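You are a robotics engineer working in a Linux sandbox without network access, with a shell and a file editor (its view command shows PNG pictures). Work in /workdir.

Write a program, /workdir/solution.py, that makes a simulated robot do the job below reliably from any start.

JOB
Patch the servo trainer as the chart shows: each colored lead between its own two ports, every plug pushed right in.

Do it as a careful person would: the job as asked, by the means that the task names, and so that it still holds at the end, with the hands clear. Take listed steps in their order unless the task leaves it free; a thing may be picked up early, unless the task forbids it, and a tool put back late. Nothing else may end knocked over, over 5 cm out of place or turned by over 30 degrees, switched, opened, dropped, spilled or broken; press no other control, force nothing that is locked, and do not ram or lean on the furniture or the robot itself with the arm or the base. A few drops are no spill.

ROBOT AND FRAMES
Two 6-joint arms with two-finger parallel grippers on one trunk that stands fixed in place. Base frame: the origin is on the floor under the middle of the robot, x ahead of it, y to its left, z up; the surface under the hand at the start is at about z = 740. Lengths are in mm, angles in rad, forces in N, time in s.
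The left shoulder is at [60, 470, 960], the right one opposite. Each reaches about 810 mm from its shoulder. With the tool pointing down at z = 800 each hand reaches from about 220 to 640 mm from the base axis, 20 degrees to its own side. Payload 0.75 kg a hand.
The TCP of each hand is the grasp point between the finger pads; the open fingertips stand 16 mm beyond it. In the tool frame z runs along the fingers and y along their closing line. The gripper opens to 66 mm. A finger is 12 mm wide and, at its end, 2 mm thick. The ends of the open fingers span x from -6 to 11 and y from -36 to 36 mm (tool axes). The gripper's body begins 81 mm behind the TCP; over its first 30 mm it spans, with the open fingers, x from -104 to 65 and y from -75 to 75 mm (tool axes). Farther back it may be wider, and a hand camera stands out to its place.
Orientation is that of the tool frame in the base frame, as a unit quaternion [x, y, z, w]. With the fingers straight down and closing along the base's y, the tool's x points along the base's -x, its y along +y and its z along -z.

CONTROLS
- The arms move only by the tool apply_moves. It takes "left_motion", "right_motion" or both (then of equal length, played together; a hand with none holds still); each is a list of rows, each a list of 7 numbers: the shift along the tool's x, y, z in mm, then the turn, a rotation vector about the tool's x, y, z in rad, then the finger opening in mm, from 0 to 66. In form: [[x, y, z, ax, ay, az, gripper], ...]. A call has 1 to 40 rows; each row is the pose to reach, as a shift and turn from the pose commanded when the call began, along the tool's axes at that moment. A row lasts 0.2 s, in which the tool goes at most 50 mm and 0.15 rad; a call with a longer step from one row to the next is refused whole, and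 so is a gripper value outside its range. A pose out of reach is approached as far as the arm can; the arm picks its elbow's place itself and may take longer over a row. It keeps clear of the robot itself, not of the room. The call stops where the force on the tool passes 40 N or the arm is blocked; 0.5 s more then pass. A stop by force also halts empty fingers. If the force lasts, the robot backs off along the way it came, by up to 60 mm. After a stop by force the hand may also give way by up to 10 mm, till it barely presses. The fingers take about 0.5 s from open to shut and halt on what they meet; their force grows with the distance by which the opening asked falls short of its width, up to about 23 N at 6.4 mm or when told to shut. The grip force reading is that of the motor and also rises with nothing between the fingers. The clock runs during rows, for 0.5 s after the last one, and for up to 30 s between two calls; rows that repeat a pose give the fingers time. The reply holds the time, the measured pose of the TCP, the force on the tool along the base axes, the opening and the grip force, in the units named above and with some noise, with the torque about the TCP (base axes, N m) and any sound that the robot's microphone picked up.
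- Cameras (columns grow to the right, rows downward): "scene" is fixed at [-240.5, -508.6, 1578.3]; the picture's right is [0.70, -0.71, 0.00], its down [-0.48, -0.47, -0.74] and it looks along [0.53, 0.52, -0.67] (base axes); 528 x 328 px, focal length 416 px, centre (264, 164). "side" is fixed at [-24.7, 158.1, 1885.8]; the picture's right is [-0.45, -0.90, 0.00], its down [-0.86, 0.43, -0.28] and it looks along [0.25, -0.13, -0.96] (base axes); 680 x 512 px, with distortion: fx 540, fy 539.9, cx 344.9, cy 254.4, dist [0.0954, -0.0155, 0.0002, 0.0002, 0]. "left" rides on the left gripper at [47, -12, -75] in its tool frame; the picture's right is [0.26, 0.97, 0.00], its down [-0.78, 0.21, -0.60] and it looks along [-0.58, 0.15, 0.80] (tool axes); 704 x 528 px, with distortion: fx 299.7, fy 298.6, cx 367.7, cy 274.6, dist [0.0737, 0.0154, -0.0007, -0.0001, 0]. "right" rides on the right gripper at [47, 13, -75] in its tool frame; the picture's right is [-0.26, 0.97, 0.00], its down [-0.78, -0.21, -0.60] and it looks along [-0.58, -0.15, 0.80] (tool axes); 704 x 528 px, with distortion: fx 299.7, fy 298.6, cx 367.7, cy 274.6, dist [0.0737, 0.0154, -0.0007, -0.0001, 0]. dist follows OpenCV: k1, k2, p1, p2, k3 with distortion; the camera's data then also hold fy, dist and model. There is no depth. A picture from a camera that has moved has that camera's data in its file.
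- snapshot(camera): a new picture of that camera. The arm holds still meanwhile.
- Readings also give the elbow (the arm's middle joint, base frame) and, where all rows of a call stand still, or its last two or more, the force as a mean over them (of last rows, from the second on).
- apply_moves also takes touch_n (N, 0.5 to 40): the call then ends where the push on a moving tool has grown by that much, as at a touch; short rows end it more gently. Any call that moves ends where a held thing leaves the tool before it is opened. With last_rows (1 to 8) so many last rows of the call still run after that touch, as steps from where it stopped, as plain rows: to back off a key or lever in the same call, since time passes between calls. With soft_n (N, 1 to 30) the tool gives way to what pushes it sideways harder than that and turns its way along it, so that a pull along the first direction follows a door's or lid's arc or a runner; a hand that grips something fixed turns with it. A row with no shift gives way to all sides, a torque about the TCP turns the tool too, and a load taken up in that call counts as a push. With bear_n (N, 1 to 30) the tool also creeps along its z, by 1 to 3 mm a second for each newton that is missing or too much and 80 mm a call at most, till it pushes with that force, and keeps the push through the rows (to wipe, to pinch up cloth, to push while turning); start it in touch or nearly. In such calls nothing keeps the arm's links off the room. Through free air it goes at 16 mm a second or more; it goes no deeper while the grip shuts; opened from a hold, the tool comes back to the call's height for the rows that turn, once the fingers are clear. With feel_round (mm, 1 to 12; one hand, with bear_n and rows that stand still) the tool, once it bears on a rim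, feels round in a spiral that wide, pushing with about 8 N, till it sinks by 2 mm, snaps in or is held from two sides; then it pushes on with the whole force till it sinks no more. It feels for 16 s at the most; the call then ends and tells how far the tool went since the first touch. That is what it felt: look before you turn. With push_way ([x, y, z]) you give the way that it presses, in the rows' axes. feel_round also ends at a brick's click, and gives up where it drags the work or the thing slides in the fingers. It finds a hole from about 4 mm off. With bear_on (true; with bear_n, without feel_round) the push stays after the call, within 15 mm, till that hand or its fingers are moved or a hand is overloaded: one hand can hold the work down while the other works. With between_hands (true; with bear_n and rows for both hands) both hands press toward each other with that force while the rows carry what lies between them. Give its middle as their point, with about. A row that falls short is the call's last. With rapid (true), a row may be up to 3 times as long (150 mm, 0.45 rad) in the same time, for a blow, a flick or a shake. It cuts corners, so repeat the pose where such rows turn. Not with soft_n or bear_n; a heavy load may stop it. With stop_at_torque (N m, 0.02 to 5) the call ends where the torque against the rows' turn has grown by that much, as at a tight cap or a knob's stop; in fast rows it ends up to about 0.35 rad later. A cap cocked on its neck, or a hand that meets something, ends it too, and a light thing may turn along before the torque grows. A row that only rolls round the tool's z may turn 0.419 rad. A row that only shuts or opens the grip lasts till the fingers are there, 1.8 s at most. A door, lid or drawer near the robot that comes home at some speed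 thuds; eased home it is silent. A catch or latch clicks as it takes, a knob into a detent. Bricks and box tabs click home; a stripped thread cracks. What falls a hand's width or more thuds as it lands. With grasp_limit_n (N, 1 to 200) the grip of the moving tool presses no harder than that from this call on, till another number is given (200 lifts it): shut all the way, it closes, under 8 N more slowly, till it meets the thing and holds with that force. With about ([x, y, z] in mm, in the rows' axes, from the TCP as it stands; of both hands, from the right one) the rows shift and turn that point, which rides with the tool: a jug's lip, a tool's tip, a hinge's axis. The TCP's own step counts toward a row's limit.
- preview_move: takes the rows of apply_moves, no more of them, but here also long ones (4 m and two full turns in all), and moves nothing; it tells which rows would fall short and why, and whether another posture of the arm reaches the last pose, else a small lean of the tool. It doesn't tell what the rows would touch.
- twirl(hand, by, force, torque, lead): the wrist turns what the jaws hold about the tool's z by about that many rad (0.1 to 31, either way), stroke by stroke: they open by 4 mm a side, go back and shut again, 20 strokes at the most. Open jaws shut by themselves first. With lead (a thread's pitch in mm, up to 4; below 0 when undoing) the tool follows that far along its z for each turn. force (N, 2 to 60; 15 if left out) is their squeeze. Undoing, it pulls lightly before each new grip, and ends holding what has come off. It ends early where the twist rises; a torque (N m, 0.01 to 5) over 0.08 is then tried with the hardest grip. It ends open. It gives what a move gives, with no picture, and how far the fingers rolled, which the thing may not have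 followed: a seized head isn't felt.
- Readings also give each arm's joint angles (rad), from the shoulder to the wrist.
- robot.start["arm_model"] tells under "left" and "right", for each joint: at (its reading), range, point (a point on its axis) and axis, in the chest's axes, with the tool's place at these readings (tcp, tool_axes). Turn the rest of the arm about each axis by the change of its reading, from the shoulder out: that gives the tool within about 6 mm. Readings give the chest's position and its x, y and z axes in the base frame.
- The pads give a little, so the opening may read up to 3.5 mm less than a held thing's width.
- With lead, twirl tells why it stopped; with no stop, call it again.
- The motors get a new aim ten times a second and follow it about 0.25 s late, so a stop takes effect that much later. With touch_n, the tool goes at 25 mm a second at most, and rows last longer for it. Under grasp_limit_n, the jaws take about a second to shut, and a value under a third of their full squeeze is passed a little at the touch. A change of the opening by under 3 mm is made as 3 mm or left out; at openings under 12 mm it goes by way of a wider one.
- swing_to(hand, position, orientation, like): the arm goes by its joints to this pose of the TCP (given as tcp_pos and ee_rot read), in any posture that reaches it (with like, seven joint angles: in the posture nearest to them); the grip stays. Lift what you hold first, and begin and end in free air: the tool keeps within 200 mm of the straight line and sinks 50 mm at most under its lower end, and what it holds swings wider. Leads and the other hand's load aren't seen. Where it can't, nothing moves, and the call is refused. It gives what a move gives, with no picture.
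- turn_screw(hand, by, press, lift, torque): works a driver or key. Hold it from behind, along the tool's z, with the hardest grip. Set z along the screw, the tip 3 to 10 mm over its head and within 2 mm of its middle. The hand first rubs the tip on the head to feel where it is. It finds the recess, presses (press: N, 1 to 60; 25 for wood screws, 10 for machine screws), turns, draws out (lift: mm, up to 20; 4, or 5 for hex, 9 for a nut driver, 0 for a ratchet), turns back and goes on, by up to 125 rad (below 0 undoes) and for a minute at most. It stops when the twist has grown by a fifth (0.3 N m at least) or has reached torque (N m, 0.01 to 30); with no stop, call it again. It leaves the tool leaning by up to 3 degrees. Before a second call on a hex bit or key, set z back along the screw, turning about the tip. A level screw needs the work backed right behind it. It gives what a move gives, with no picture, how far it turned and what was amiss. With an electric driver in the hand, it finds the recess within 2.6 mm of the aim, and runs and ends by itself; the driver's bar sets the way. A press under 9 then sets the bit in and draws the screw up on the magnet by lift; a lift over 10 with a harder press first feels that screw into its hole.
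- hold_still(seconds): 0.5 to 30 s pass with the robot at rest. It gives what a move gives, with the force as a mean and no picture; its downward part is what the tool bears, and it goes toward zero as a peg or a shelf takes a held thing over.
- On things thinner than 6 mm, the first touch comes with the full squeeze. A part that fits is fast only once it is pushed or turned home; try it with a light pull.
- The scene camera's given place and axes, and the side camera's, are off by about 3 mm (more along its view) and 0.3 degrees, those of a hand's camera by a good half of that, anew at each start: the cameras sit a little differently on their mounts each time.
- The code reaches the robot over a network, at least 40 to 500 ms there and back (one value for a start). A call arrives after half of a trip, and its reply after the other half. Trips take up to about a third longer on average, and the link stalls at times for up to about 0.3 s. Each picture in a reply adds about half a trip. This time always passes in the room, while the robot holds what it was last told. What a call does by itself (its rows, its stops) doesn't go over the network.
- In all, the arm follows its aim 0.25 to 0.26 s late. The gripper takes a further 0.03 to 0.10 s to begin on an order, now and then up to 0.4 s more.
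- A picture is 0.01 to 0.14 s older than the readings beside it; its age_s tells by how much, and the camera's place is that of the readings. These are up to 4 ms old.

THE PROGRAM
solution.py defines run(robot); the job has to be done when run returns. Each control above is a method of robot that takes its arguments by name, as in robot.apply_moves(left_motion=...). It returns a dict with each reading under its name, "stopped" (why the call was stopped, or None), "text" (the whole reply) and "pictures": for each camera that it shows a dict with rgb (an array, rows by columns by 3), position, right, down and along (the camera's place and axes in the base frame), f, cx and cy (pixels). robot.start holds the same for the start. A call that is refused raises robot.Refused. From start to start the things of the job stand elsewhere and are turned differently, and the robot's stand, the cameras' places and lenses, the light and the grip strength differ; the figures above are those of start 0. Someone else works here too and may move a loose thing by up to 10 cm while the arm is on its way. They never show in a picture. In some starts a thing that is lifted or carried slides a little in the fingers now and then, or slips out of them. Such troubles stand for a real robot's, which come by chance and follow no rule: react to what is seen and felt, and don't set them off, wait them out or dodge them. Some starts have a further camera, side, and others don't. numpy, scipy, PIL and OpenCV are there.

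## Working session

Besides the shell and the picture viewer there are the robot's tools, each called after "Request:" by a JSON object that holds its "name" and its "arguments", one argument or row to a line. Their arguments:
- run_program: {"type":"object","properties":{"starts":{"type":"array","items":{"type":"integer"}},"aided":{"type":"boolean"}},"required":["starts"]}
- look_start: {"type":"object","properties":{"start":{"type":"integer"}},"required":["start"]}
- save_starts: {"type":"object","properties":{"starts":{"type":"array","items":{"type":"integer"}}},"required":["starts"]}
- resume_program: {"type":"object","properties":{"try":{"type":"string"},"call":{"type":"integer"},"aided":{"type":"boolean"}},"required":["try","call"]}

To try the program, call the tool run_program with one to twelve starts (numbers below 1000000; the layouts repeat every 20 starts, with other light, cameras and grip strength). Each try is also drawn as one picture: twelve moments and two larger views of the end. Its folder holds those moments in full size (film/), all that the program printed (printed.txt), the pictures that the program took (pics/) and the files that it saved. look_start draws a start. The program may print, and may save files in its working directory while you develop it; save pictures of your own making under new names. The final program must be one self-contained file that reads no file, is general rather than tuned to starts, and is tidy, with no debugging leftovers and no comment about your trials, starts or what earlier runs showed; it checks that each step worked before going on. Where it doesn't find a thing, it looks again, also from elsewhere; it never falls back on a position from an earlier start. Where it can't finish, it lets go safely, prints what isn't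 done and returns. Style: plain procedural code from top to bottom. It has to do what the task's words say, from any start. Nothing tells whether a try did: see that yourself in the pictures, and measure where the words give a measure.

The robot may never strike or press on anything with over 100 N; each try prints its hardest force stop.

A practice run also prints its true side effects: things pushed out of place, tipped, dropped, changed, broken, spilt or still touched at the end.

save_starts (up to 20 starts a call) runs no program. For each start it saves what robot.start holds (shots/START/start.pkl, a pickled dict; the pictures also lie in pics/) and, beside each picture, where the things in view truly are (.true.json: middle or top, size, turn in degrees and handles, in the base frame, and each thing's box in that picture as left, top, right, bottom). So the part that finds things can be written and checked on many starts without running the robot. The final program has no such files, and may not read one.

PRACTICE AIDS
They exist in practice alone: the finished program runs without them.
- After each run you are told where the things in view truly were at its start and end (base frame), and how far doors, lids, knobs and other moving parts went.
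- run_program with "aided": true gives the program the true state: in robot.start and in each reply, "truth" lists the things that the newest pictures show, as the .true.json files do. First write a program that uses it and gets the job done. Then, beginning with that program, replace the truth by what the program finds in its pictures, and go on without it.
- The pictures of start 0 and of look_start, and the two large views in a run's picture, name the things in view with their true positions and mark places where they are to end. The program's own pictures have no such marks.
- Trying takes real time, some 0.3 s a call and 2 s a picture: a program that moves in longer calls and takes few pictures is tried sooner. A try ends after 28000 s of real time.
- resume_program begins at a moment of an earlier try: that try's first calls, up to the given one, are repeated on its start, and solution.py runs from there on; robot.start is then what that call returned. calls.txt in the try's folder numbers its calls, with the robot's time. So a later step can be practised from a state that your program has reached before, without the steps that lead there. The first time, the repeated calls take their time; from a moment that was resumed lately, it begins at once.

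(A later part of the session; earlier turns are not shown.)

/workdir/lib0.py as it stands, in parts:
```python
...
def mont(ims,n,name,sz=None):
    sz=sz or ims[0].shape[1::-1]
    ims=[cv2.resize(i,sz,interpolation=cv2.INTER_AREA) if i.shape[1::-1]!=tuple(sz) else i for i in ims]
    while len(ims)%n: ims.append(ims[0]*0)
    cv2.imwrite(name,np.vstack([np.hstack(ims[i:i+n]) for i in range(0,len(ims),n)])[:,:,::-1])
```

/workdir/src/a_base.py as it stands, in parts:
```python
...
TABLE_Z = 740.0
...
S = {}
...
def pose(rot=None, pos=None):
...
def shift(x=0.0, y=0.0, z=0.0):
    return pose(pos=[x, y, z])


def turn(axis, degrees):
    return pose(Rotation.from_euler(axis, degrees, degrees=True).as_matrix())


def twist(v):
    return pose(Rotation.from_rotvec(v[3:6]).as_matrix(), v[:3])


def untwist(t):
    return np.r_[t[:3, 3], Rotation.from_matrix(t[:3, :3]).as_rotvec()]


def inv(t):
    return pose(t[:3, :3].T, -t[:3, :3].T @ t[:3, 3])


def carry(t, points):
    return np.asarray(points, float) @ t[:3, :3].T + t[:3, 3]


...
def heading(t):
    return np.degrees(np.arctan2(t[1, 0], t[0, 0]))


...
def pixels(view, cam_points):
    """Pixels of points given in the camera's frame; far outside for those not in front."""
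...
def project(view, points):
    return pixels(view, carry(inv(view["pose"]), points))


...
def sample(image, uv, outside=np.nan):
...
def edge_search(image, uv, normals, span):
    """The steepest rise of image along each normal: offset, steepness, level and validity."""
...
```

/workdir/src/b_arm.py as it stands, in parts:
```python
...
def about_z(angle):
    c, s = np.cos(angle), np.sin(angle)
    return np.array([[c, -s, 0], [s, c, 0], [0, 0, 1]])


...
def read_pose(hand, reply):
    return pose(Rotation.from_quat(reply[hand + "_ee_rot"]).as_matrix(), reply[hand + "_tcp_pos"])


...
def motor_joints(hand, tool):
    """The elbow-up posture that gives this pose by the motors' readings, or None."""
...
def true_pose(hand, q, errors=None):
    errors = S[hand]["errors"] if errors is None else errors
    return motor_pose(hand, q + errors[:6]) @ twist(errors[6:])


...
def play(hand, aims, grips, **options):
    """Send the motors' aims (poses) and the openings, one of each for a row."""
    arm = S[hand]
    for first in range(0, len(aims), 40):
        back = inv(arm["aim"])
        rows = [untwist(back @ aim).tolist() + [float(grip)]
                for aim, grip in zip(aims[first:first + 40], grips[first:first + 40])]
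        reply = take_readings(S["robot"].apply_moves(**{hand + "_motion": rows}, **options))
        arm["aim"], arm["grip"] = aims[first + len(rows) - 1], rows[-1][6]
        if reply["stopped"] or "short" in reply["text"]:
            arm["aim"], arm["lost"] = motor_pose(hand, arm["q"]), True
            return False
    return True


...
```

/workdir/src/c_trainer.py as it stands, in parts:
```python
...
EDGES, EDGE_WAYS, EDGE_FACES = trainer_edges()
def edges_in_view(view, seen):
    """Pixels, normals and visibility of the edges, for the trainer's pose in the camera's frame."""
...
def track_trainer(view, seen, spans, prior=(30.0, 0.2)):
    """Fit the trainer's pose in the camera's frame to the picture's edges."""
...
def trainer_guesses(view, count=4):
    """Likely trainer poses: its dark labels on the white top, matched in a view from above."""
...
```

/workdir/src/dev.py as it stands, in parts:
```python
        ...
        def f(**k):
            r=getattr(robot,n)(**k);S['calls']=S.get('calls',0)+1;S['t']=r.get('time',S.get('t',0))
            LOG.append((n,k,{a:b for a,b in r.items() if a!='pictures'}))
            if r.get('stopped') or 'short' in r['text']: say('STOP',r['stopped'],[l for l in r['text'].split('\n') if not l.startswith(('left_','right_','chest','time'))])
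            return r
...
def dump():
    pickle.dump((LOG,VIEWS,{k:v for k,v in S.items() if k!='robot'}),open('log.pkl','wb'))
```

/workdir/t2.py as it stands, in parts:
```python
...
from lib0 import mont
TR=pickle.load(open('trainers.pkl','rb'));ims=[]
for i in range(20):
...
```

View /workdir/v/a.png

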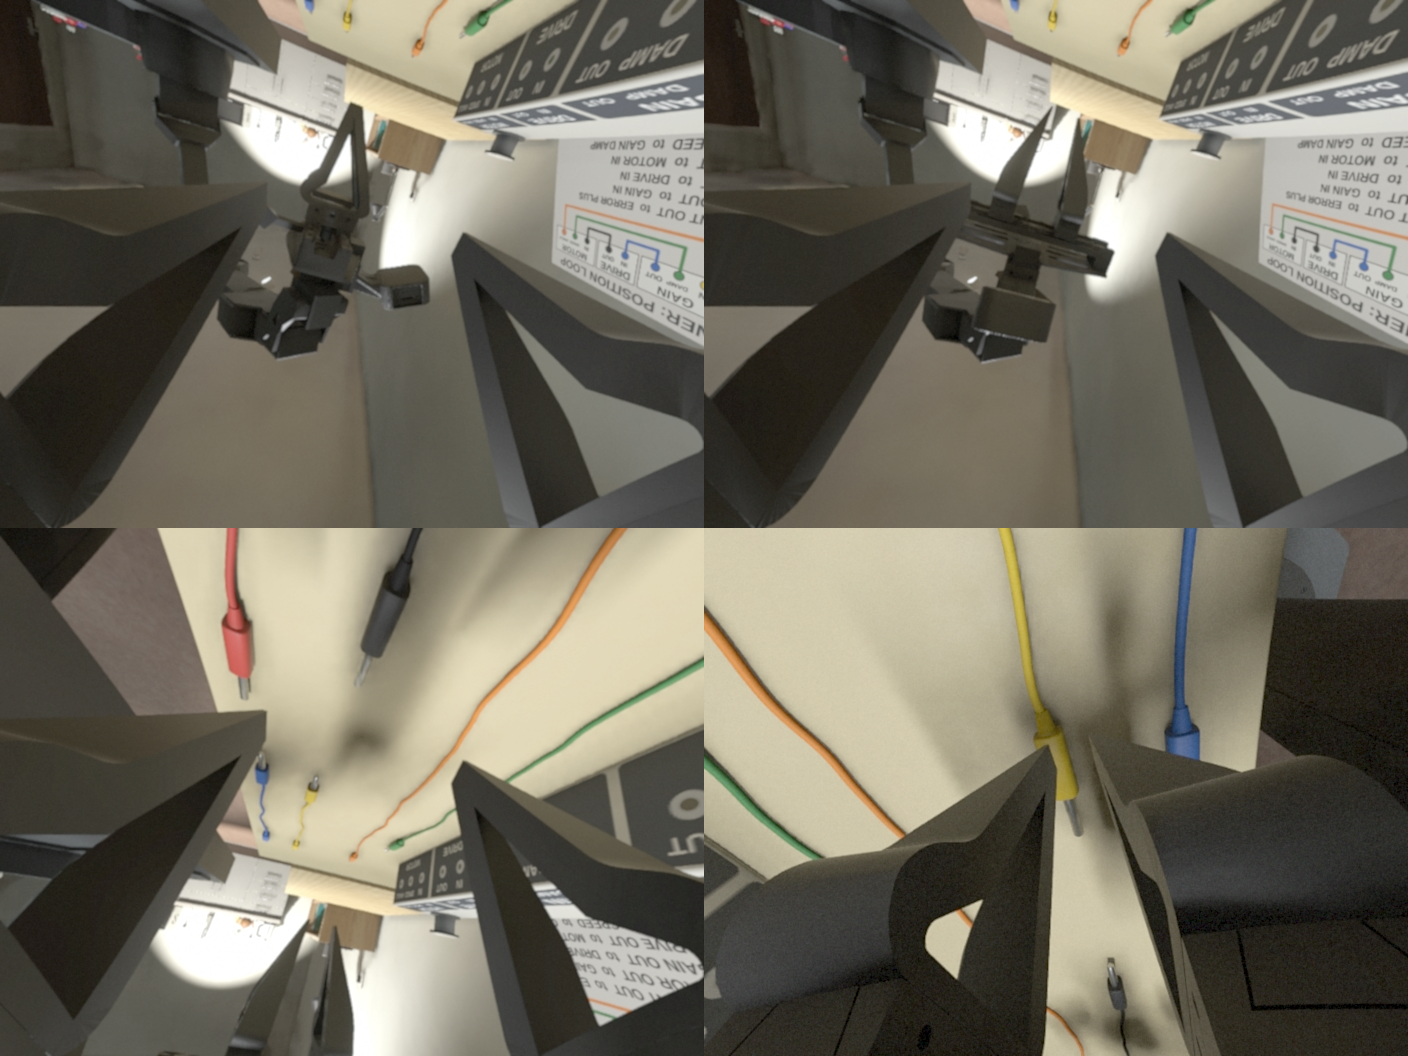

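View /workdir/v/b.png

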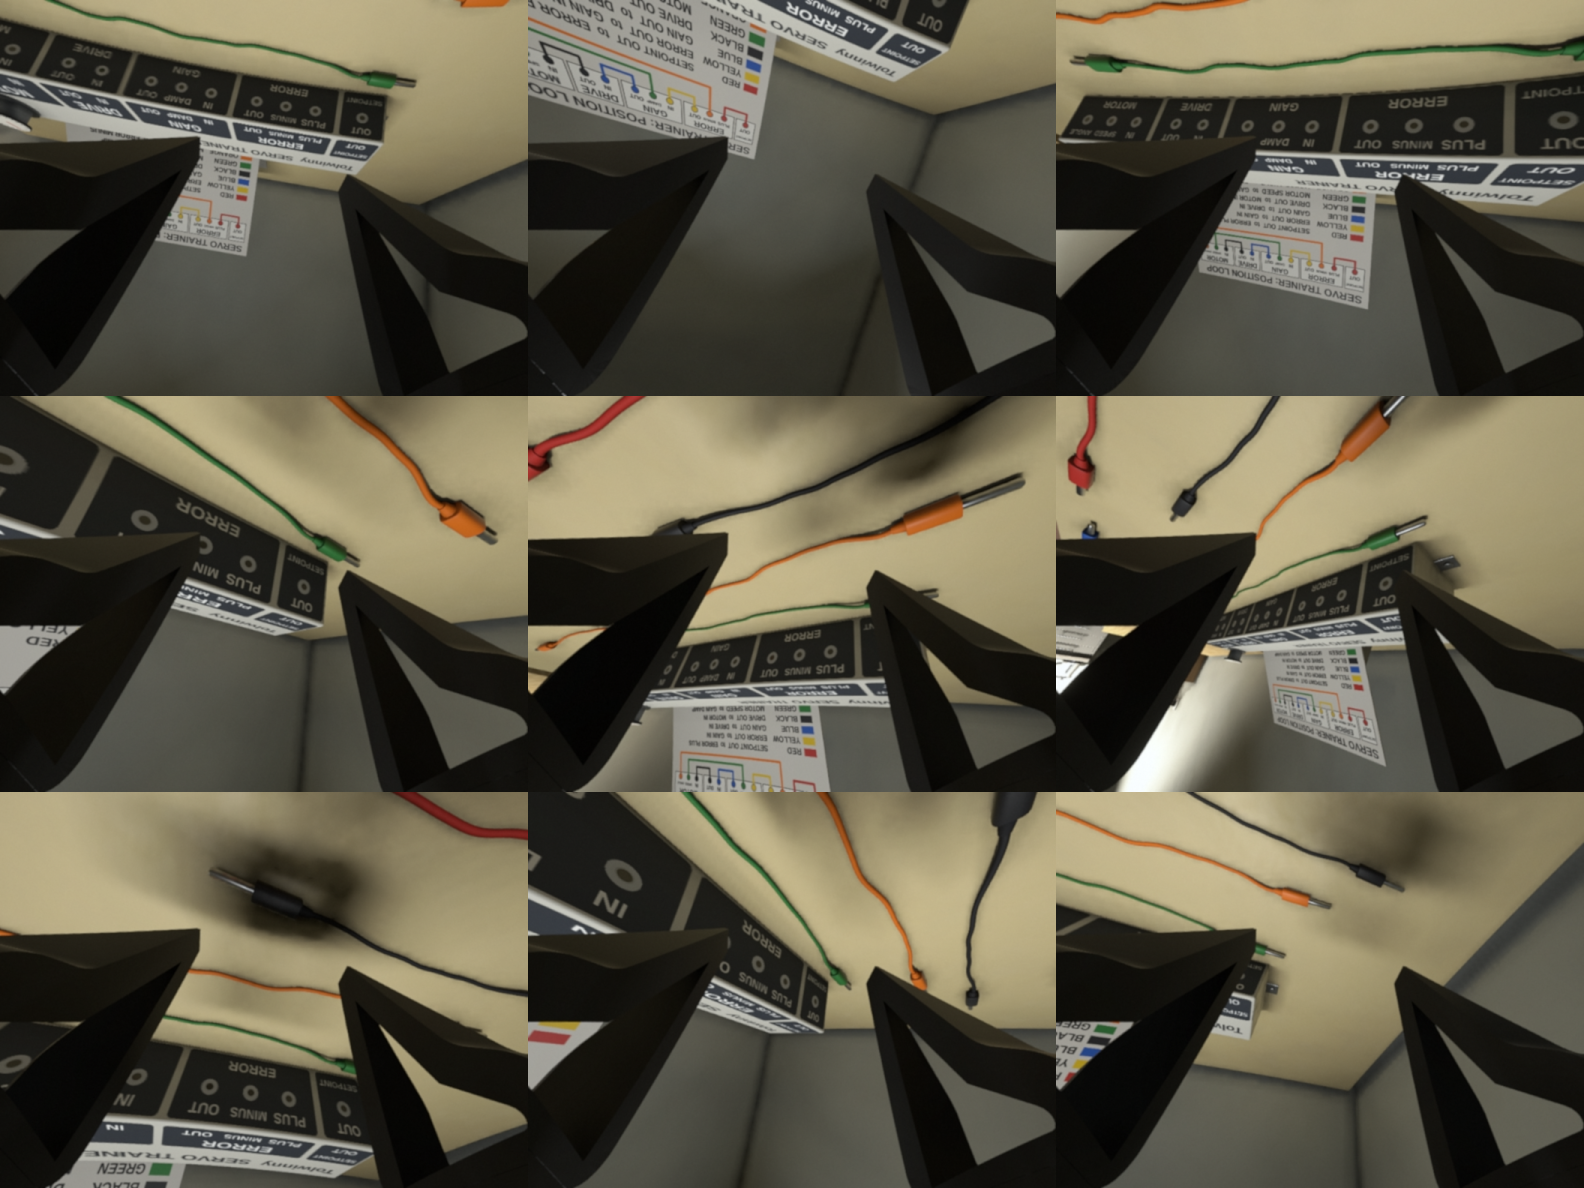

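```bash
cd /workdir; cat >> src/c_trainer.py <<'E'

def sight_trainer(view):
    """Fit the trainer in a hand's picture, starting from where the calibration expects it."""
    count = sum(sight["hand"] == view["hand"] for sight in S["sights"])
    expected = inv(view["pose"]) @ S["trainer"]
    if count >= 5:
        return track_trainer(view, expected, (5, 3, 2, 2), (3.0, 0.02))
    tries = [expected] + [twist(np.r_[0, 0, 0, way * size]) @ expected
                          for way in np.r_[np.eye(3), -np.eye(3)] for size in (0.02, 0.04)]
    return max((track_trainer(view, seen, (8, 6, 4, 3, 2, 2)) for seen in tries), key=lambda fit: fit["hits"])


def add_sight(view, fit):
    if fit["hits"] < 60 or fit["share"] < 0.55:
        return False
    spread = 3 * np.linalg.inv(fit["info"] + np.eye(6) * 1e-4) + np.diag(np.repeat([0.25, 0.001], 3) ** 2)
    S["sights"].append({"hand": view["hand"], "q": view["q"], "seen": fit["seen"],
                        "weight": np.linalg.cholesky(np.linalg.inv(spread)).T})
    return True


def calibrate():
    """Fit the trainer's place and each arm's joint and tool errors to all sights of the trainer."""
    arm_spread = [0.012, 0.008, 0.008, 0.04, 0.04, 0.04, 3, 3, 3, 0.01, 0.01, 0.04]
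    spread = np.r_[1e3, 1e3, 2.0, 1.0, arm_spread, arm_spread]

    def placed(x):
        return pose(about_z(x[3]), [x[0], x[1], TABLE_Z + x[2]])

    def misses(x):
        out = []
        for sight in S["sights"]:
            hand = sight["hand"]
            camera = true_pose(hand, sight["q"], x[4:16] if hand == "left" else x[16:]) @ S[hand]["mount"]
            miss = sight["weight"] @ untwist(inv(camera) @ placed(x) @ inv(sight["seen"]))
            out.append(miss / (1 + miss @ miss / 40) ** 0.35)
        return np.r_[np.ravel(out), x / spread]

    trainer = S["trainer"]
    x = np.r_[trainer[:3, 3] - [0, 0, TABLE_Z], np.radians(heading(trainer)), S["left"]["errors"], S["right"]["errors"]]
    x = least_squares(misses, x, x_scale=np.minimum(spread, 5), max_nfev=12).x
    S["trainer"], S["left"]["errors"], S["right"]["errors"] = placed(x), x[4:16], x[16:]
    return np.linalg.norm(misses(x)[:-len(x)].reshape(-1, 6), axis=1)

E
cat > off.py <<'E'
import pickle,time,glob,json,sys
exec(''.join(open(f).read() for f in sorted(glob.glob('src/[a-k]_*.py'))))
from lib0 import mont
np.set_printoptions(suppress=True,linewidth=200,precision=2)
def say(*a):print(*a)
def load(run):
    LOG,V,S0=pickle.load(open(glob.glob(f'runs/{run}*/log.pkl')[0],'rb'))
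    S.clear();S.update(S0)
    for v in V:
        v['rgb']=v['rgb'].astype(np.float32);v['gray']=cv2.GaussianBlur(v['rgb'].mean(2),(0,0),.7)
    return LOG,V
def repose(v):
    v['pose']=true_pose(v['hand'],v['q'])@S[v['hand']]['mount'];return v
def u8(a,g=1): return np.clip(255*(np.maximum(np.nan_to_num(a),0)/255.)**g,0,255).astype(np.uint8)
def save(name,im): cv2.imwrite('v/'+name+'.png',np.ascontiguousarray(im[:,:,::-1]))
def plane(v,T,xr,yr,s,g=1,grid=10):
    X,Y=np.meshgrid(np.arange(*xr,s),np.arange(*yr,s));im=u8(sample(v['rgb'],project(v,carry(T,np.stack([X,Y,X*0],-1))),0.),g).copy()
    if grid:
        for x in range(int(np.ceil(xr[0]/grid))*grid,int(xr[1]),grid):
            c=int(round((x-xr[0])/s));im[::4,c]=(255,0,255) if x else (255,0,0);cv2.putText(im,str(x),(c+1,9),0,.33,(0,0,255),1)
        for y in range(int(np.ceil(yr[0]/grid))*grid,int(yr[1]),grid):
            c=int(round((y-yr[0])/s));im[c,::4]=(255,0,255) if y else (255,0,0);cv2.putText(im,str(y),(0,c-1),0,.33,(0,0,255),1)
    return im
E
cat > t3.py <<'E'
exec(open('off.py').read())
LOG,V=load('004');S['sights']=[];S['trainer']=pickle.load(open('trainers.pkl','rb'))[3][1]
for k,v in enumerate(V[:22]):
    repose(v);t0=time.time()
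    if k in(0,9):
        G=trainer_guesses(v);F=[track_trainer(v,inv(v['pose'])@g,(8,8,6,6,4,3,2,2),(60,.3)) for g in G];print([(f['hits'],g[:3,3].round()) for f,g in zip(F,G)]);f=max(F,key=lambda f:f['hits'])
    else: f=sight_trainer(v)
    d=untwist(inv(v['pose'])@S['trainer']@inv(f['seen']))
    f['share']=max(f['share'],.6 if f['hits']>100 else 0)
    ok=add_sight(v,f);m=calibrate()
    print(k,v['hand'],f['hits'],round(f['share'],2),ok,d*[1,1,1,57,57,57],round(time.time()-t0,1))
print(m,S['trainer'][:3,3],S['left']['errors'],S['right']['errors'])
for v in V:repose(v)
pickle.dump((S,V),open('c4.pkl','wb'))
TR=true_pose('right',V[18]['q'])
a=plane(V[19],TR@turn('x',90),(-120,80),(-150,30),.3,.6,20)
r=[l for l in LOG if l[0]=='apply_moves' and 'right_motion' in l[1]][10][2]
TR=true_pose('right',motor_joints('right',read_pose('right',r)))
b=plane(V[20],TR@turn('x',90)@turn('y',90),(-100,100),(-150,30),.3,.6,20)
save('a',np.hstack([a,b]))
E
python3 t3.py
```

```text
[(555, array([518., -75., 740.])), (254, array([526.,  12., 740.])), (240, array([ 517., -108.,  740.])), (360, array([ 504., -229.,  740.]))]
0 left 555 0.86 True [11.34 -1.12 10.52  0.12  3.52 -1.42] 0.4
1 left 94 0.99 True [-1.94  1.93  2.07 -0.77  0.07 -1.35] 0.2
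2 left 467 0.65 True [-0.31  2.61  1.6   0.14  0.14  0.13] 0.2
3 left 217 0.72 True [-2.12  2.65  0.56  0.34  0.03  0.12] 0.2
4 left 367 0.6 True [ 0.43  1.19  3.09 -0.27 -0.03 -0.06] 0.3
5 left 537 0.82 True [ 0.62 -2.67  2.69 -0.56 -0.06  0.51] 0.1
6 left 293 0.76 True [-0.06  0.63  0.69  0.07 -0.02 -0.14] 0.1
7 left 211 0.66 True [-0.33  0.32  0.29  0.07 -0.03 -0.04] 0.1
8 left 51 0.2 False [ 1.29 -0.88 -0.02 -0.05 -0.29 -0.43] 0.0
[(93, array([431., -54., 740.])), (97, array([ 434., -153.,  740.])), (319, array([485.,  67., 740.])), (241, array([486., 250., 740.]))]
9 right 319 0.6 True [-108.37    6.26  -19.27   -3.83   -0.49    0.65] 0.6
10 right 0 0.0 False [-0.  0. -0.  0.  0.  0.] 0.2
11 right 113 0.6 True [ -4.05 -18.16  11.8   -3.13   1.13  -0.25] 0.4
12 right 66 0.33 False [-29.54 -31.97  10.5   -4.89   6.72   7.79] 0.3
13 right 124 0.6 True [-6.63  5.18 -0.45 -1.53  2.05  1.42] 0.5
14 right 201 0.6 True [-11.52   5.61  48.07   0.22   1.45  -5.17] 0.5
15 right 95 0.21 False [-73.15   8.    18.77  -1.19  12.75  -4.42] 0.3
16 right 76 0.22 False [15.67 -2.6   3.66 -0.52 -3.52  4.74] 0.2
17 right 36 0.13 False [-36.05  62.92  14.91  10.59   5.7   -2.18] 0.2
18 right 78 0.15 False [-19.63 -43.52  10.84  -9.85   4.36   3.1 ] 0.2
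19 left 296 0.85 True [ 0.82 -1.72  0.34  0.08 -0.15  0.23] 0.2
20 left 281 0.81 True [ 1.03 -1.39  0.16  0.03 -0.24  0.25] 0.3
21 left 192 0.6 True [ 2.19 -2.78  2.28 -0.27  0.02  0.61] 0.2
[ 3.41  1.38  3.57  1.6   1.72  3.88  0.82  0.88 13.63  6.29  2.64 13.65  1.41  1.59  2.19] [529.7  -23.89 744.15] [-0.04 -0.01  0.01  0.02  0.03  0.02  1.49  2.21 -0.66 -0.   -0.   -0.02] [-0.05 -0.01 -0.   -0.01  0.11 -0.02  8.99 -8.07 -0.32 -0.   -0.04 -0.02]
```

View /workdir/v/a.png

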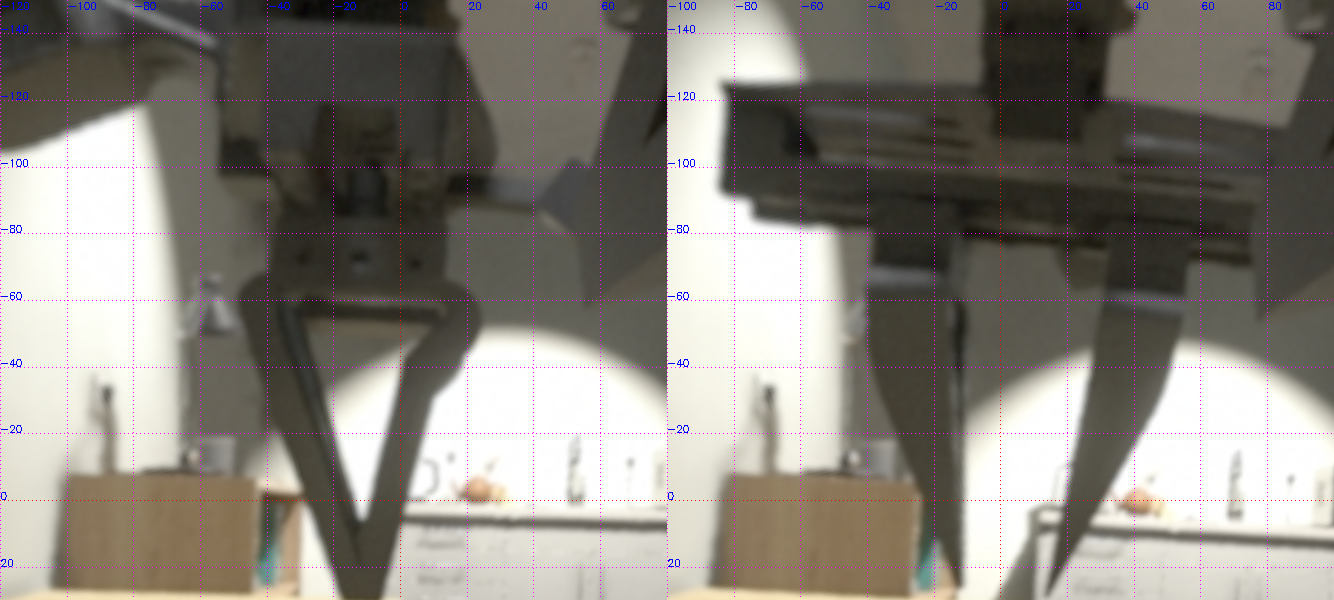

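```bash
cd /workdir; python3 - <<'E'
s=open('src/c_trainer.py').read()
a=s.index('def sight_trainer');b=s.index('def add_sight')
s=s[:a]+'''def sight_trainer(view, trainer, doubt):
    """Fit the trainer in a hand's picture; the hand may be turned by up to doubt from where it seems."""
    expected = inv(view["pose"]) @ trainer
    if doubt < 0.02:
        return track_trainer(view, expected, (5, 3, 2, 2), (3.0, 0.02))
    _, normals, visible = edges_in_view(view, expected)
    soft = np.log(cv2.GaussianBlur(view["gray"], (0, 0), 2.5) + 15)
    slopes = np.dstack(np.gradient(soft)[::-1])
    steps = np.arange(-doubt, doubt + 1e-6, 0.016)
    turns = np.stack(np.meshgrid(steps, steps, steps[::2]), -1).reshape(-1, 3)
    pivot = inv(S[view["hand"]]["mount"])[:3, 3]
    points = carry(expected, EDGES[visible][::2]) - pivot
    moved = points @ Rotation.from_rotvec(turns).as_matrix().transpose(0, 2, 1) + pivot
    rise = (sample(slopes, pixels(view, moved), 0.0) * normals[visible][::2]).sum(-1)
    score = np.clip(rise, -0.04, 0.04).sum(1)
    fits = []
    for _ in range(10):
        best = turns[score.argmax()]
        score[np.abs(turns - best).max(1) < 0.02] = -np.inf
        seen = pose(pos=pivot) @ twist(np.r_[0, 0, 0, best]) @ pose(pos=-pivot) @ expected
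        fits.append(track_trainer(view, seen, (8, 6, 6, 4, 3, 2, 2), (12.0, 0.05)))
    return max(fits, key=lambda fit: fit["hits"])


'''+s[b:]
open('src/c_trainer.py','w').write(s)
s=open('t3.py').read()
a=s.index('    if k in(0,9)');b=s.index('    d=untwist')
s=s[:a]+"    n=sum(x['hand']==v['hand'] for x in S['sights']);f=sight_trainer(v,S['trainer'],.13 if n==0 else .05 if n<5 else 0)\n"+s[b:]
s=s.replace("    print(k,","    if k>8:print(k,")
open('t3.py','w').write(s)
E
python3 t3.py
```

```text
9 right 610 0.85 True [  7.06  -1.76 -11.46  -2.77  -0.93   0.67] 0.5
10 right 111 0.99 True [ 1.9   3.8   1.15 -0.04  0.11  0.7 ] 0.3
11 right 488 0.78 True [-0.18  1.46  2.34  0.23  0.04 -0.09] 0.4
12 right 243 0.61 True [-0.45  0.15 -1.38 -0.03  0.02 -0.14] 0.4
13 right 441 0.67 True [ 0.71 -0.01 -0.53  0.22  0.19  0.14] 0.4
14 right 571 0.84 True [ 0.46 -0.53 -0.77  0.11  0.01 -0.16] 0.3
15 right 293 0.6 True [ 0.47  0.69 -0.23  0.04 -0.05  0.1 ] 0.3
16 right 312 0.77 True [-0.15 -0.35 -0.26 -0.09 -0.03 -0.13] 0.3
17 right 115 0.6 True [-4.07 -3.61  0.74 -0.62  0.67  0.23] 0.3
18 right 137 0.6 True [ 0.68 -1.56  1.79 -0.44 -0.09  0.21] 0.2
19 left 294 0.84 True [ 1.23 -1.71  1.13  0.16 -0.05  0.31] 0.4
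20 left 278 0.81 True [ 1.57 -1.52  0.94  0.09 -0.2   0.27] 0.4
21 left 194 0.6 True [ 2.37 -2.07  2.66 -0.17  0.04  0.45] 0.4
[3.41 2.18 3.65 1.71 2.04 3.73 1.18 1.05 2.96 1.59 1.68 1.57 0.99 2.46 1.45 1.53 2.98 2.03 1.78 1.89 2.74] [517.04 -37.06 744.42] [-0.01 -0.01  0.    0.02  0.03  0.02  1.18  1.49 -0.58 -0.01 -0.   -0.02] [ 0.03  0.   -0.02 -0.05  0.02  0.03  0.45  0.78  0.76  0.    0.    0.03]
```

View /workdir/v/a.png

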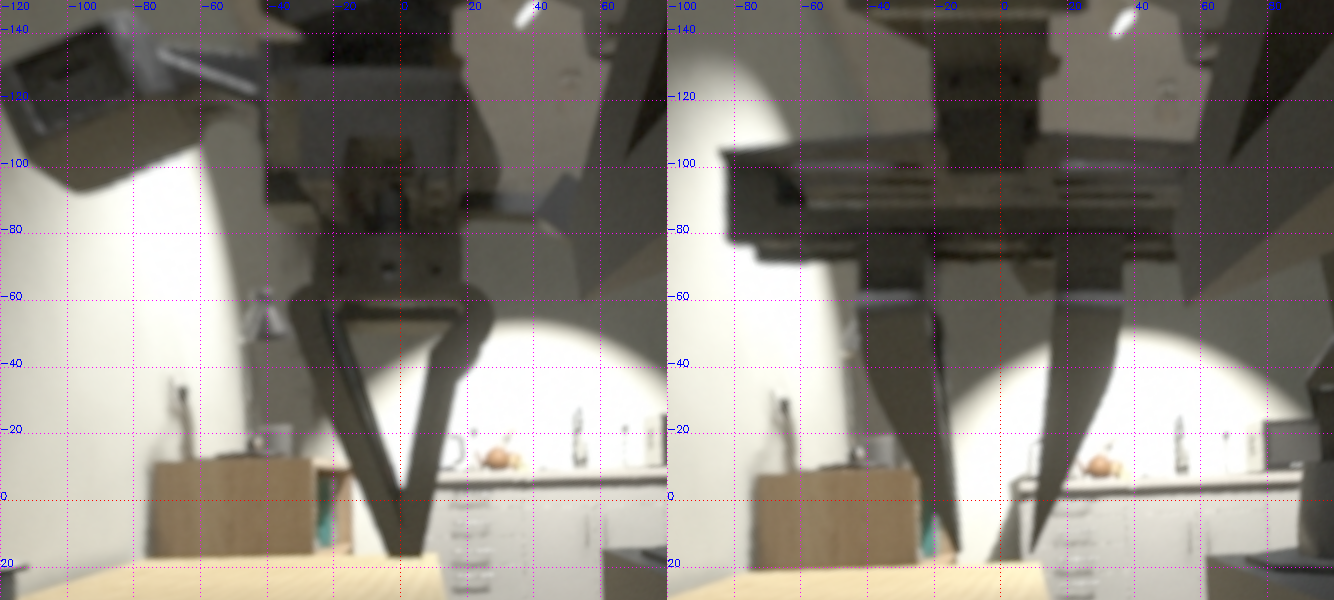

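```bash
cd /workdir; cat > t4.py <<'E'
exec(open('off.py').read())
S0,V=pickle.load(open('c4.pkl','rb'));S.update(S0)
z=S['trainer'][2,3]
T=shift(314,-118,z+7)@turn('z',90)@turn('x',180)
a=plane(V[25],T,(-50,50),(-22,22),.15,.8,5)
T=shift(327,99,z+7)@turn('z',-101)@turn('x',180)
b=plane(V[6],T,(-50,50),(-22,22),.15,.6,5)
c=plane(V[21],T,(-50,50),(-22,22),.15,.6,5)
T=shift(314,-118,z+7)@turn('z',90)@turn('x',180)
d=plane(V[15],T,(-50,50),(-22,22),.15,.8,5)
im=np.vstack([np.hstack([a,d]),np.hstack([b,c])])
e=plane(V[19],shift(0,-300,0)@turn('x',90),(60,460),(900,700),-.6,.6,20) if 0 else None
save('a',im)
for v in V[22:26]:print(v['opening'])
mont([u8(V[i]['rgb'],.55) for i in (22,23,24,25)],2,'v/b.png')
E
python3 t4.py
```

```text
13.6
30.6
45.5
65.5
```

View /workdir/v/a.png

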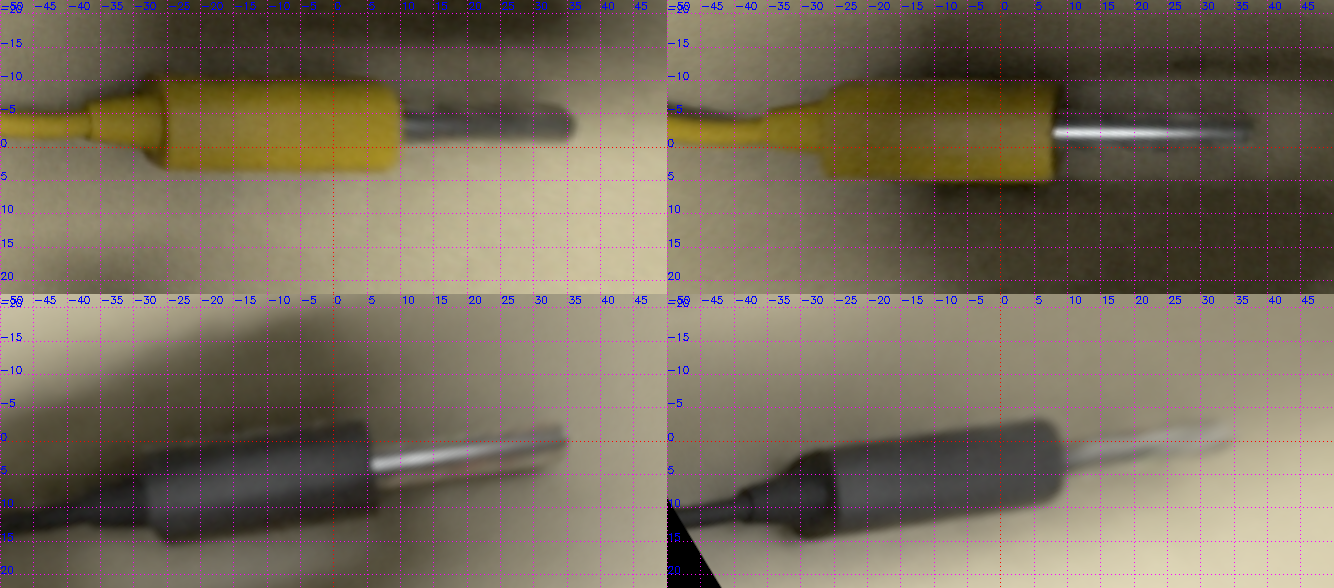

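View /workdir/v/b.png

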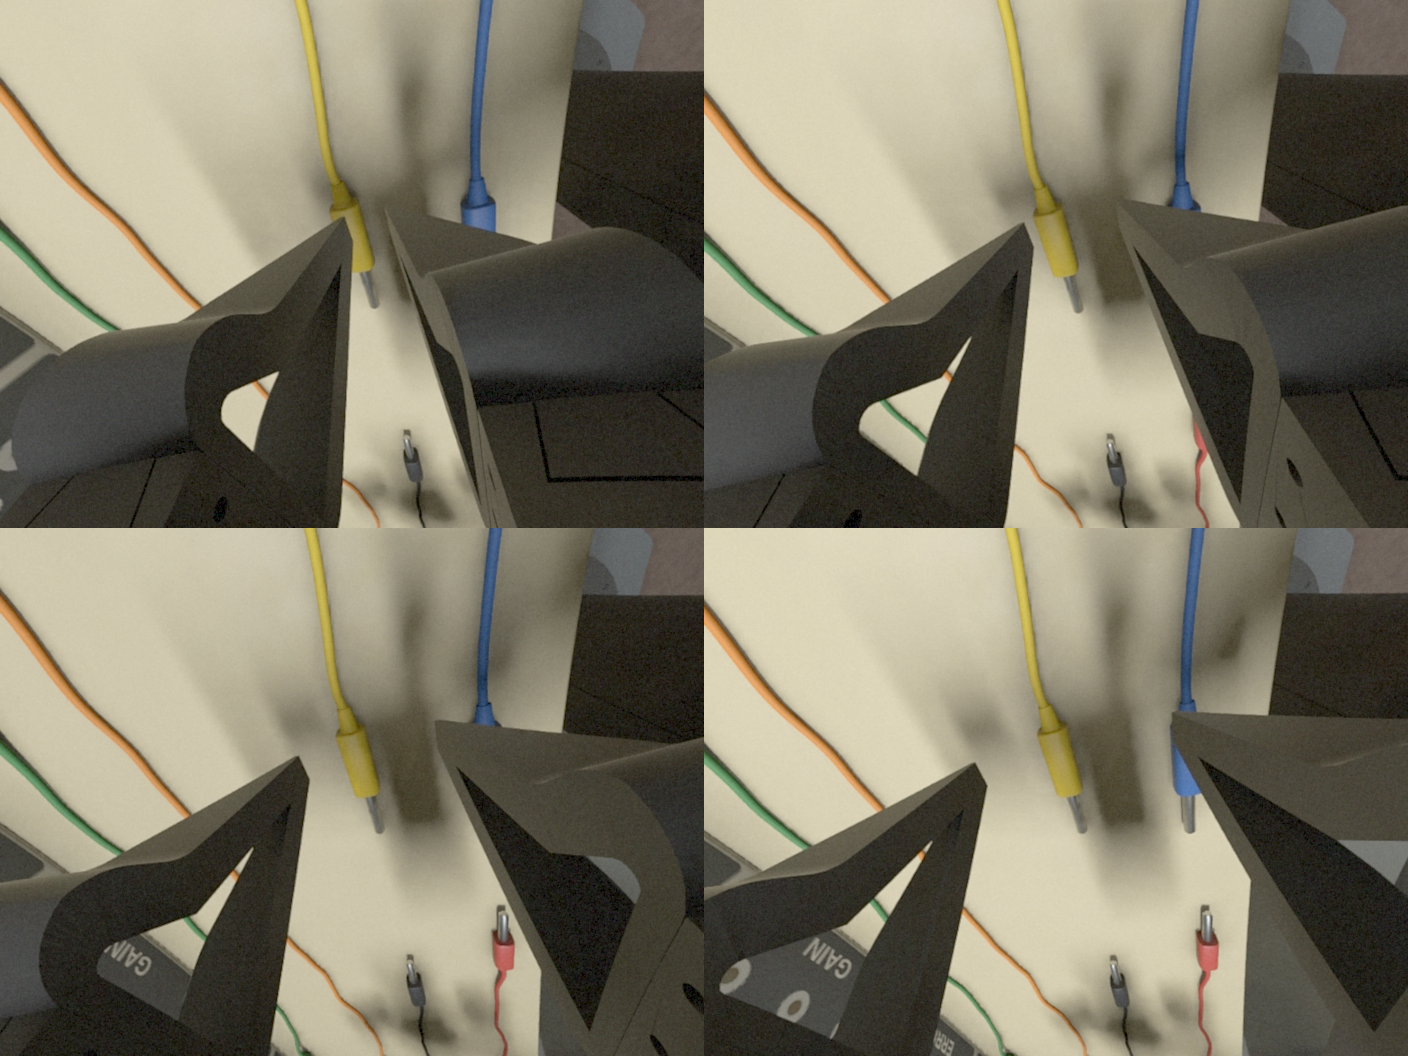

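```bash
cd /workdir; cat > t5.py <<'E'
exec(open('off.py').read())
S0,V=pickle.load(open('c4.pkl','rb'));S.update(S0)
M=inv(S['right']['mount'])
def pts(seg,s,op,n=12):
    u=np.linspace(.1,.95,n)[:,None];P=seg[0]*(1-u)+seg[1]*u;P=P.copy();P[:,1]=s*(P[:,1]+op/2);return P
segs={'B':np.array([[-4,0,16],[-24,4.5,-35.]]),'A':np.array([[7,2,16],[12,16,-12.]])}
for name,seg in segs.items():
  for span in (16,12,8,5,3,2):
    obs=[]
    for v in V[22:26]:
        for s in(-1,1):
            P=pts(seg,s,v['opening']);uv=pixels(v,carry(M,P));t=np.gradient(uv,axis=0);n=np.c_[-t[:,1],t[:,0]];n/=np.linalg.norm(n,axis=1)[:,None]
            n*=np.sign(n[0,1])*-1 if name=='A' else np.sign(n[0,0])*-s
            o,pk,lv,ok=edge_search(v['gray'],uv,n,span);ok&=pk>10
            obs.append((v,s,ok,uv+o[:,None]*n,n))
    def f(x):
        sg=seg.copy();sg[:,:2]=x[:4].reshape(2,2)
        return np.concatenate([((pixels(v,carry(M,pts(sg,s,v['opening'])+[0,x[4],0]))-q)*n).sum(1)[ok] for v,s,ok,q,n in obs])
    r=least_squares(f,np.r_[seg[:,:2].ravel(),0],loss='cauchy',f_scale=span/4);seg[:,:2]=r.x[:4].reshape(2,2)
  print(name,seg,r.x[4],len(r.fun),np.median(abs(r.fun)))
E
python3 t5.py
```

```text
B [[ -3.09  -0.01  16.  ]
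 [-21.16   5.03 -35.  ]] 0.0 0 nan
A [[  6.86   2.02  16.  ]
 [ 12.33  14.83 -12.  ]] 1.100244574268899 55 0.08485035381226869
numpy/_core/fromnumeric.py:3860: RuntimeWarning: Mean of empty slice.
  return _methods._mean(a, axis=axis, dtype=dtype,
numpy/_core/_methods.py:144: RuntimeWarning: invalid value encountered in scalar divide
  ret = ret.dtype.type(ret / rcount)
```

```bash
cd /workdir; sed -i "s/'B':np.array(\[\[-4,0,16\],\[-24,4.5,-35.\]\])/'B':np.array([[-4,0,16],[-23,3.,-35.]])/; s/for span in (16,12,8,5,3,2)/for span in (16,16,12,12,8,8,5,5,3,2)/; s/np.r_\[seg\[:,:2\].ravel(),0\]/np.r_[seg[:,:2].ravel(),dy]/; s/seg\[:,:2\]=r.x\[:4\].reshape(2,2)/seg[:,:2]=r.x[:4].reshape(2,2);dy=r.x[4]/; s/P=pts(seg,s,v\['opening'\]);/P=pts(seg,s,v['opening'])+[0,dy,0];/; s/^segs=/dy=1.1;segs=/" t5.py; cat >> t5.py <<'E'
ims=[]
HULLS=[[(7,0,16),(7,2,16),(-4,0,16),(-4,2,16),(12.5,15,-12),(12,2.5,-12),(16,27,-35),(16,4,-35),(-24,27,-35),(-23,4,-35),(-33,6,-58),(-33,30,-58),(16,30,-58)],
 [(16,4,-35),(16,27,-35),(24,5,-44),(24,29,-44),(28,6,-54),(28,30,-54),(27,6,-63),(27,30,-63),(18,6,-80),(18,30,-80),(-26,6,-80),(-26,30,-80),(-33,6,-58),(-33,30,-58)]]
for v in V[22:26]:
    im=u8(v['rgb'],.55).copy()
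    for s in(-1,1):
        for H in HULLS:
            P=np.array(H,float);P[:,1]=s*(P[:,1]+v['opening']/2)+dy
            Q=(P[:,None,None]*(1-np.linspace(0,1,8))[:,None]+P[None,:,None]*np.linspace(0,1,8)[:,None]).reshape(-1,3)
            c=carry(M,Q);c=c[c[:,2]>3];cv2.polylines(im,[cv2.convexHull(pixels(v,c).astype(np.int32))],True,(0,255,0),1)
        for sg in segs.values():
            for u in pixels(v,carry(M,pts(sg,s,v['opening'])+[0,dy,0])):cv2.circle(im,tuple(u.round().astype(int)),1,(255,0,0),-1)
    ims.append(im[150:])
mont(ims,2,'v/a.png')
E
python3 t5.py
```

```text
B [[ -2.68  -0.15  16.  ]
 [-21.29   5.1  -35.  ]] 0.8685153941705831 78 0.09448597134927045
A [[  6.89   1.95  16.  ]
 [ 12.74  13.75 -12.  ]] 1.2055777397503613 71 0.10647889797003657
```

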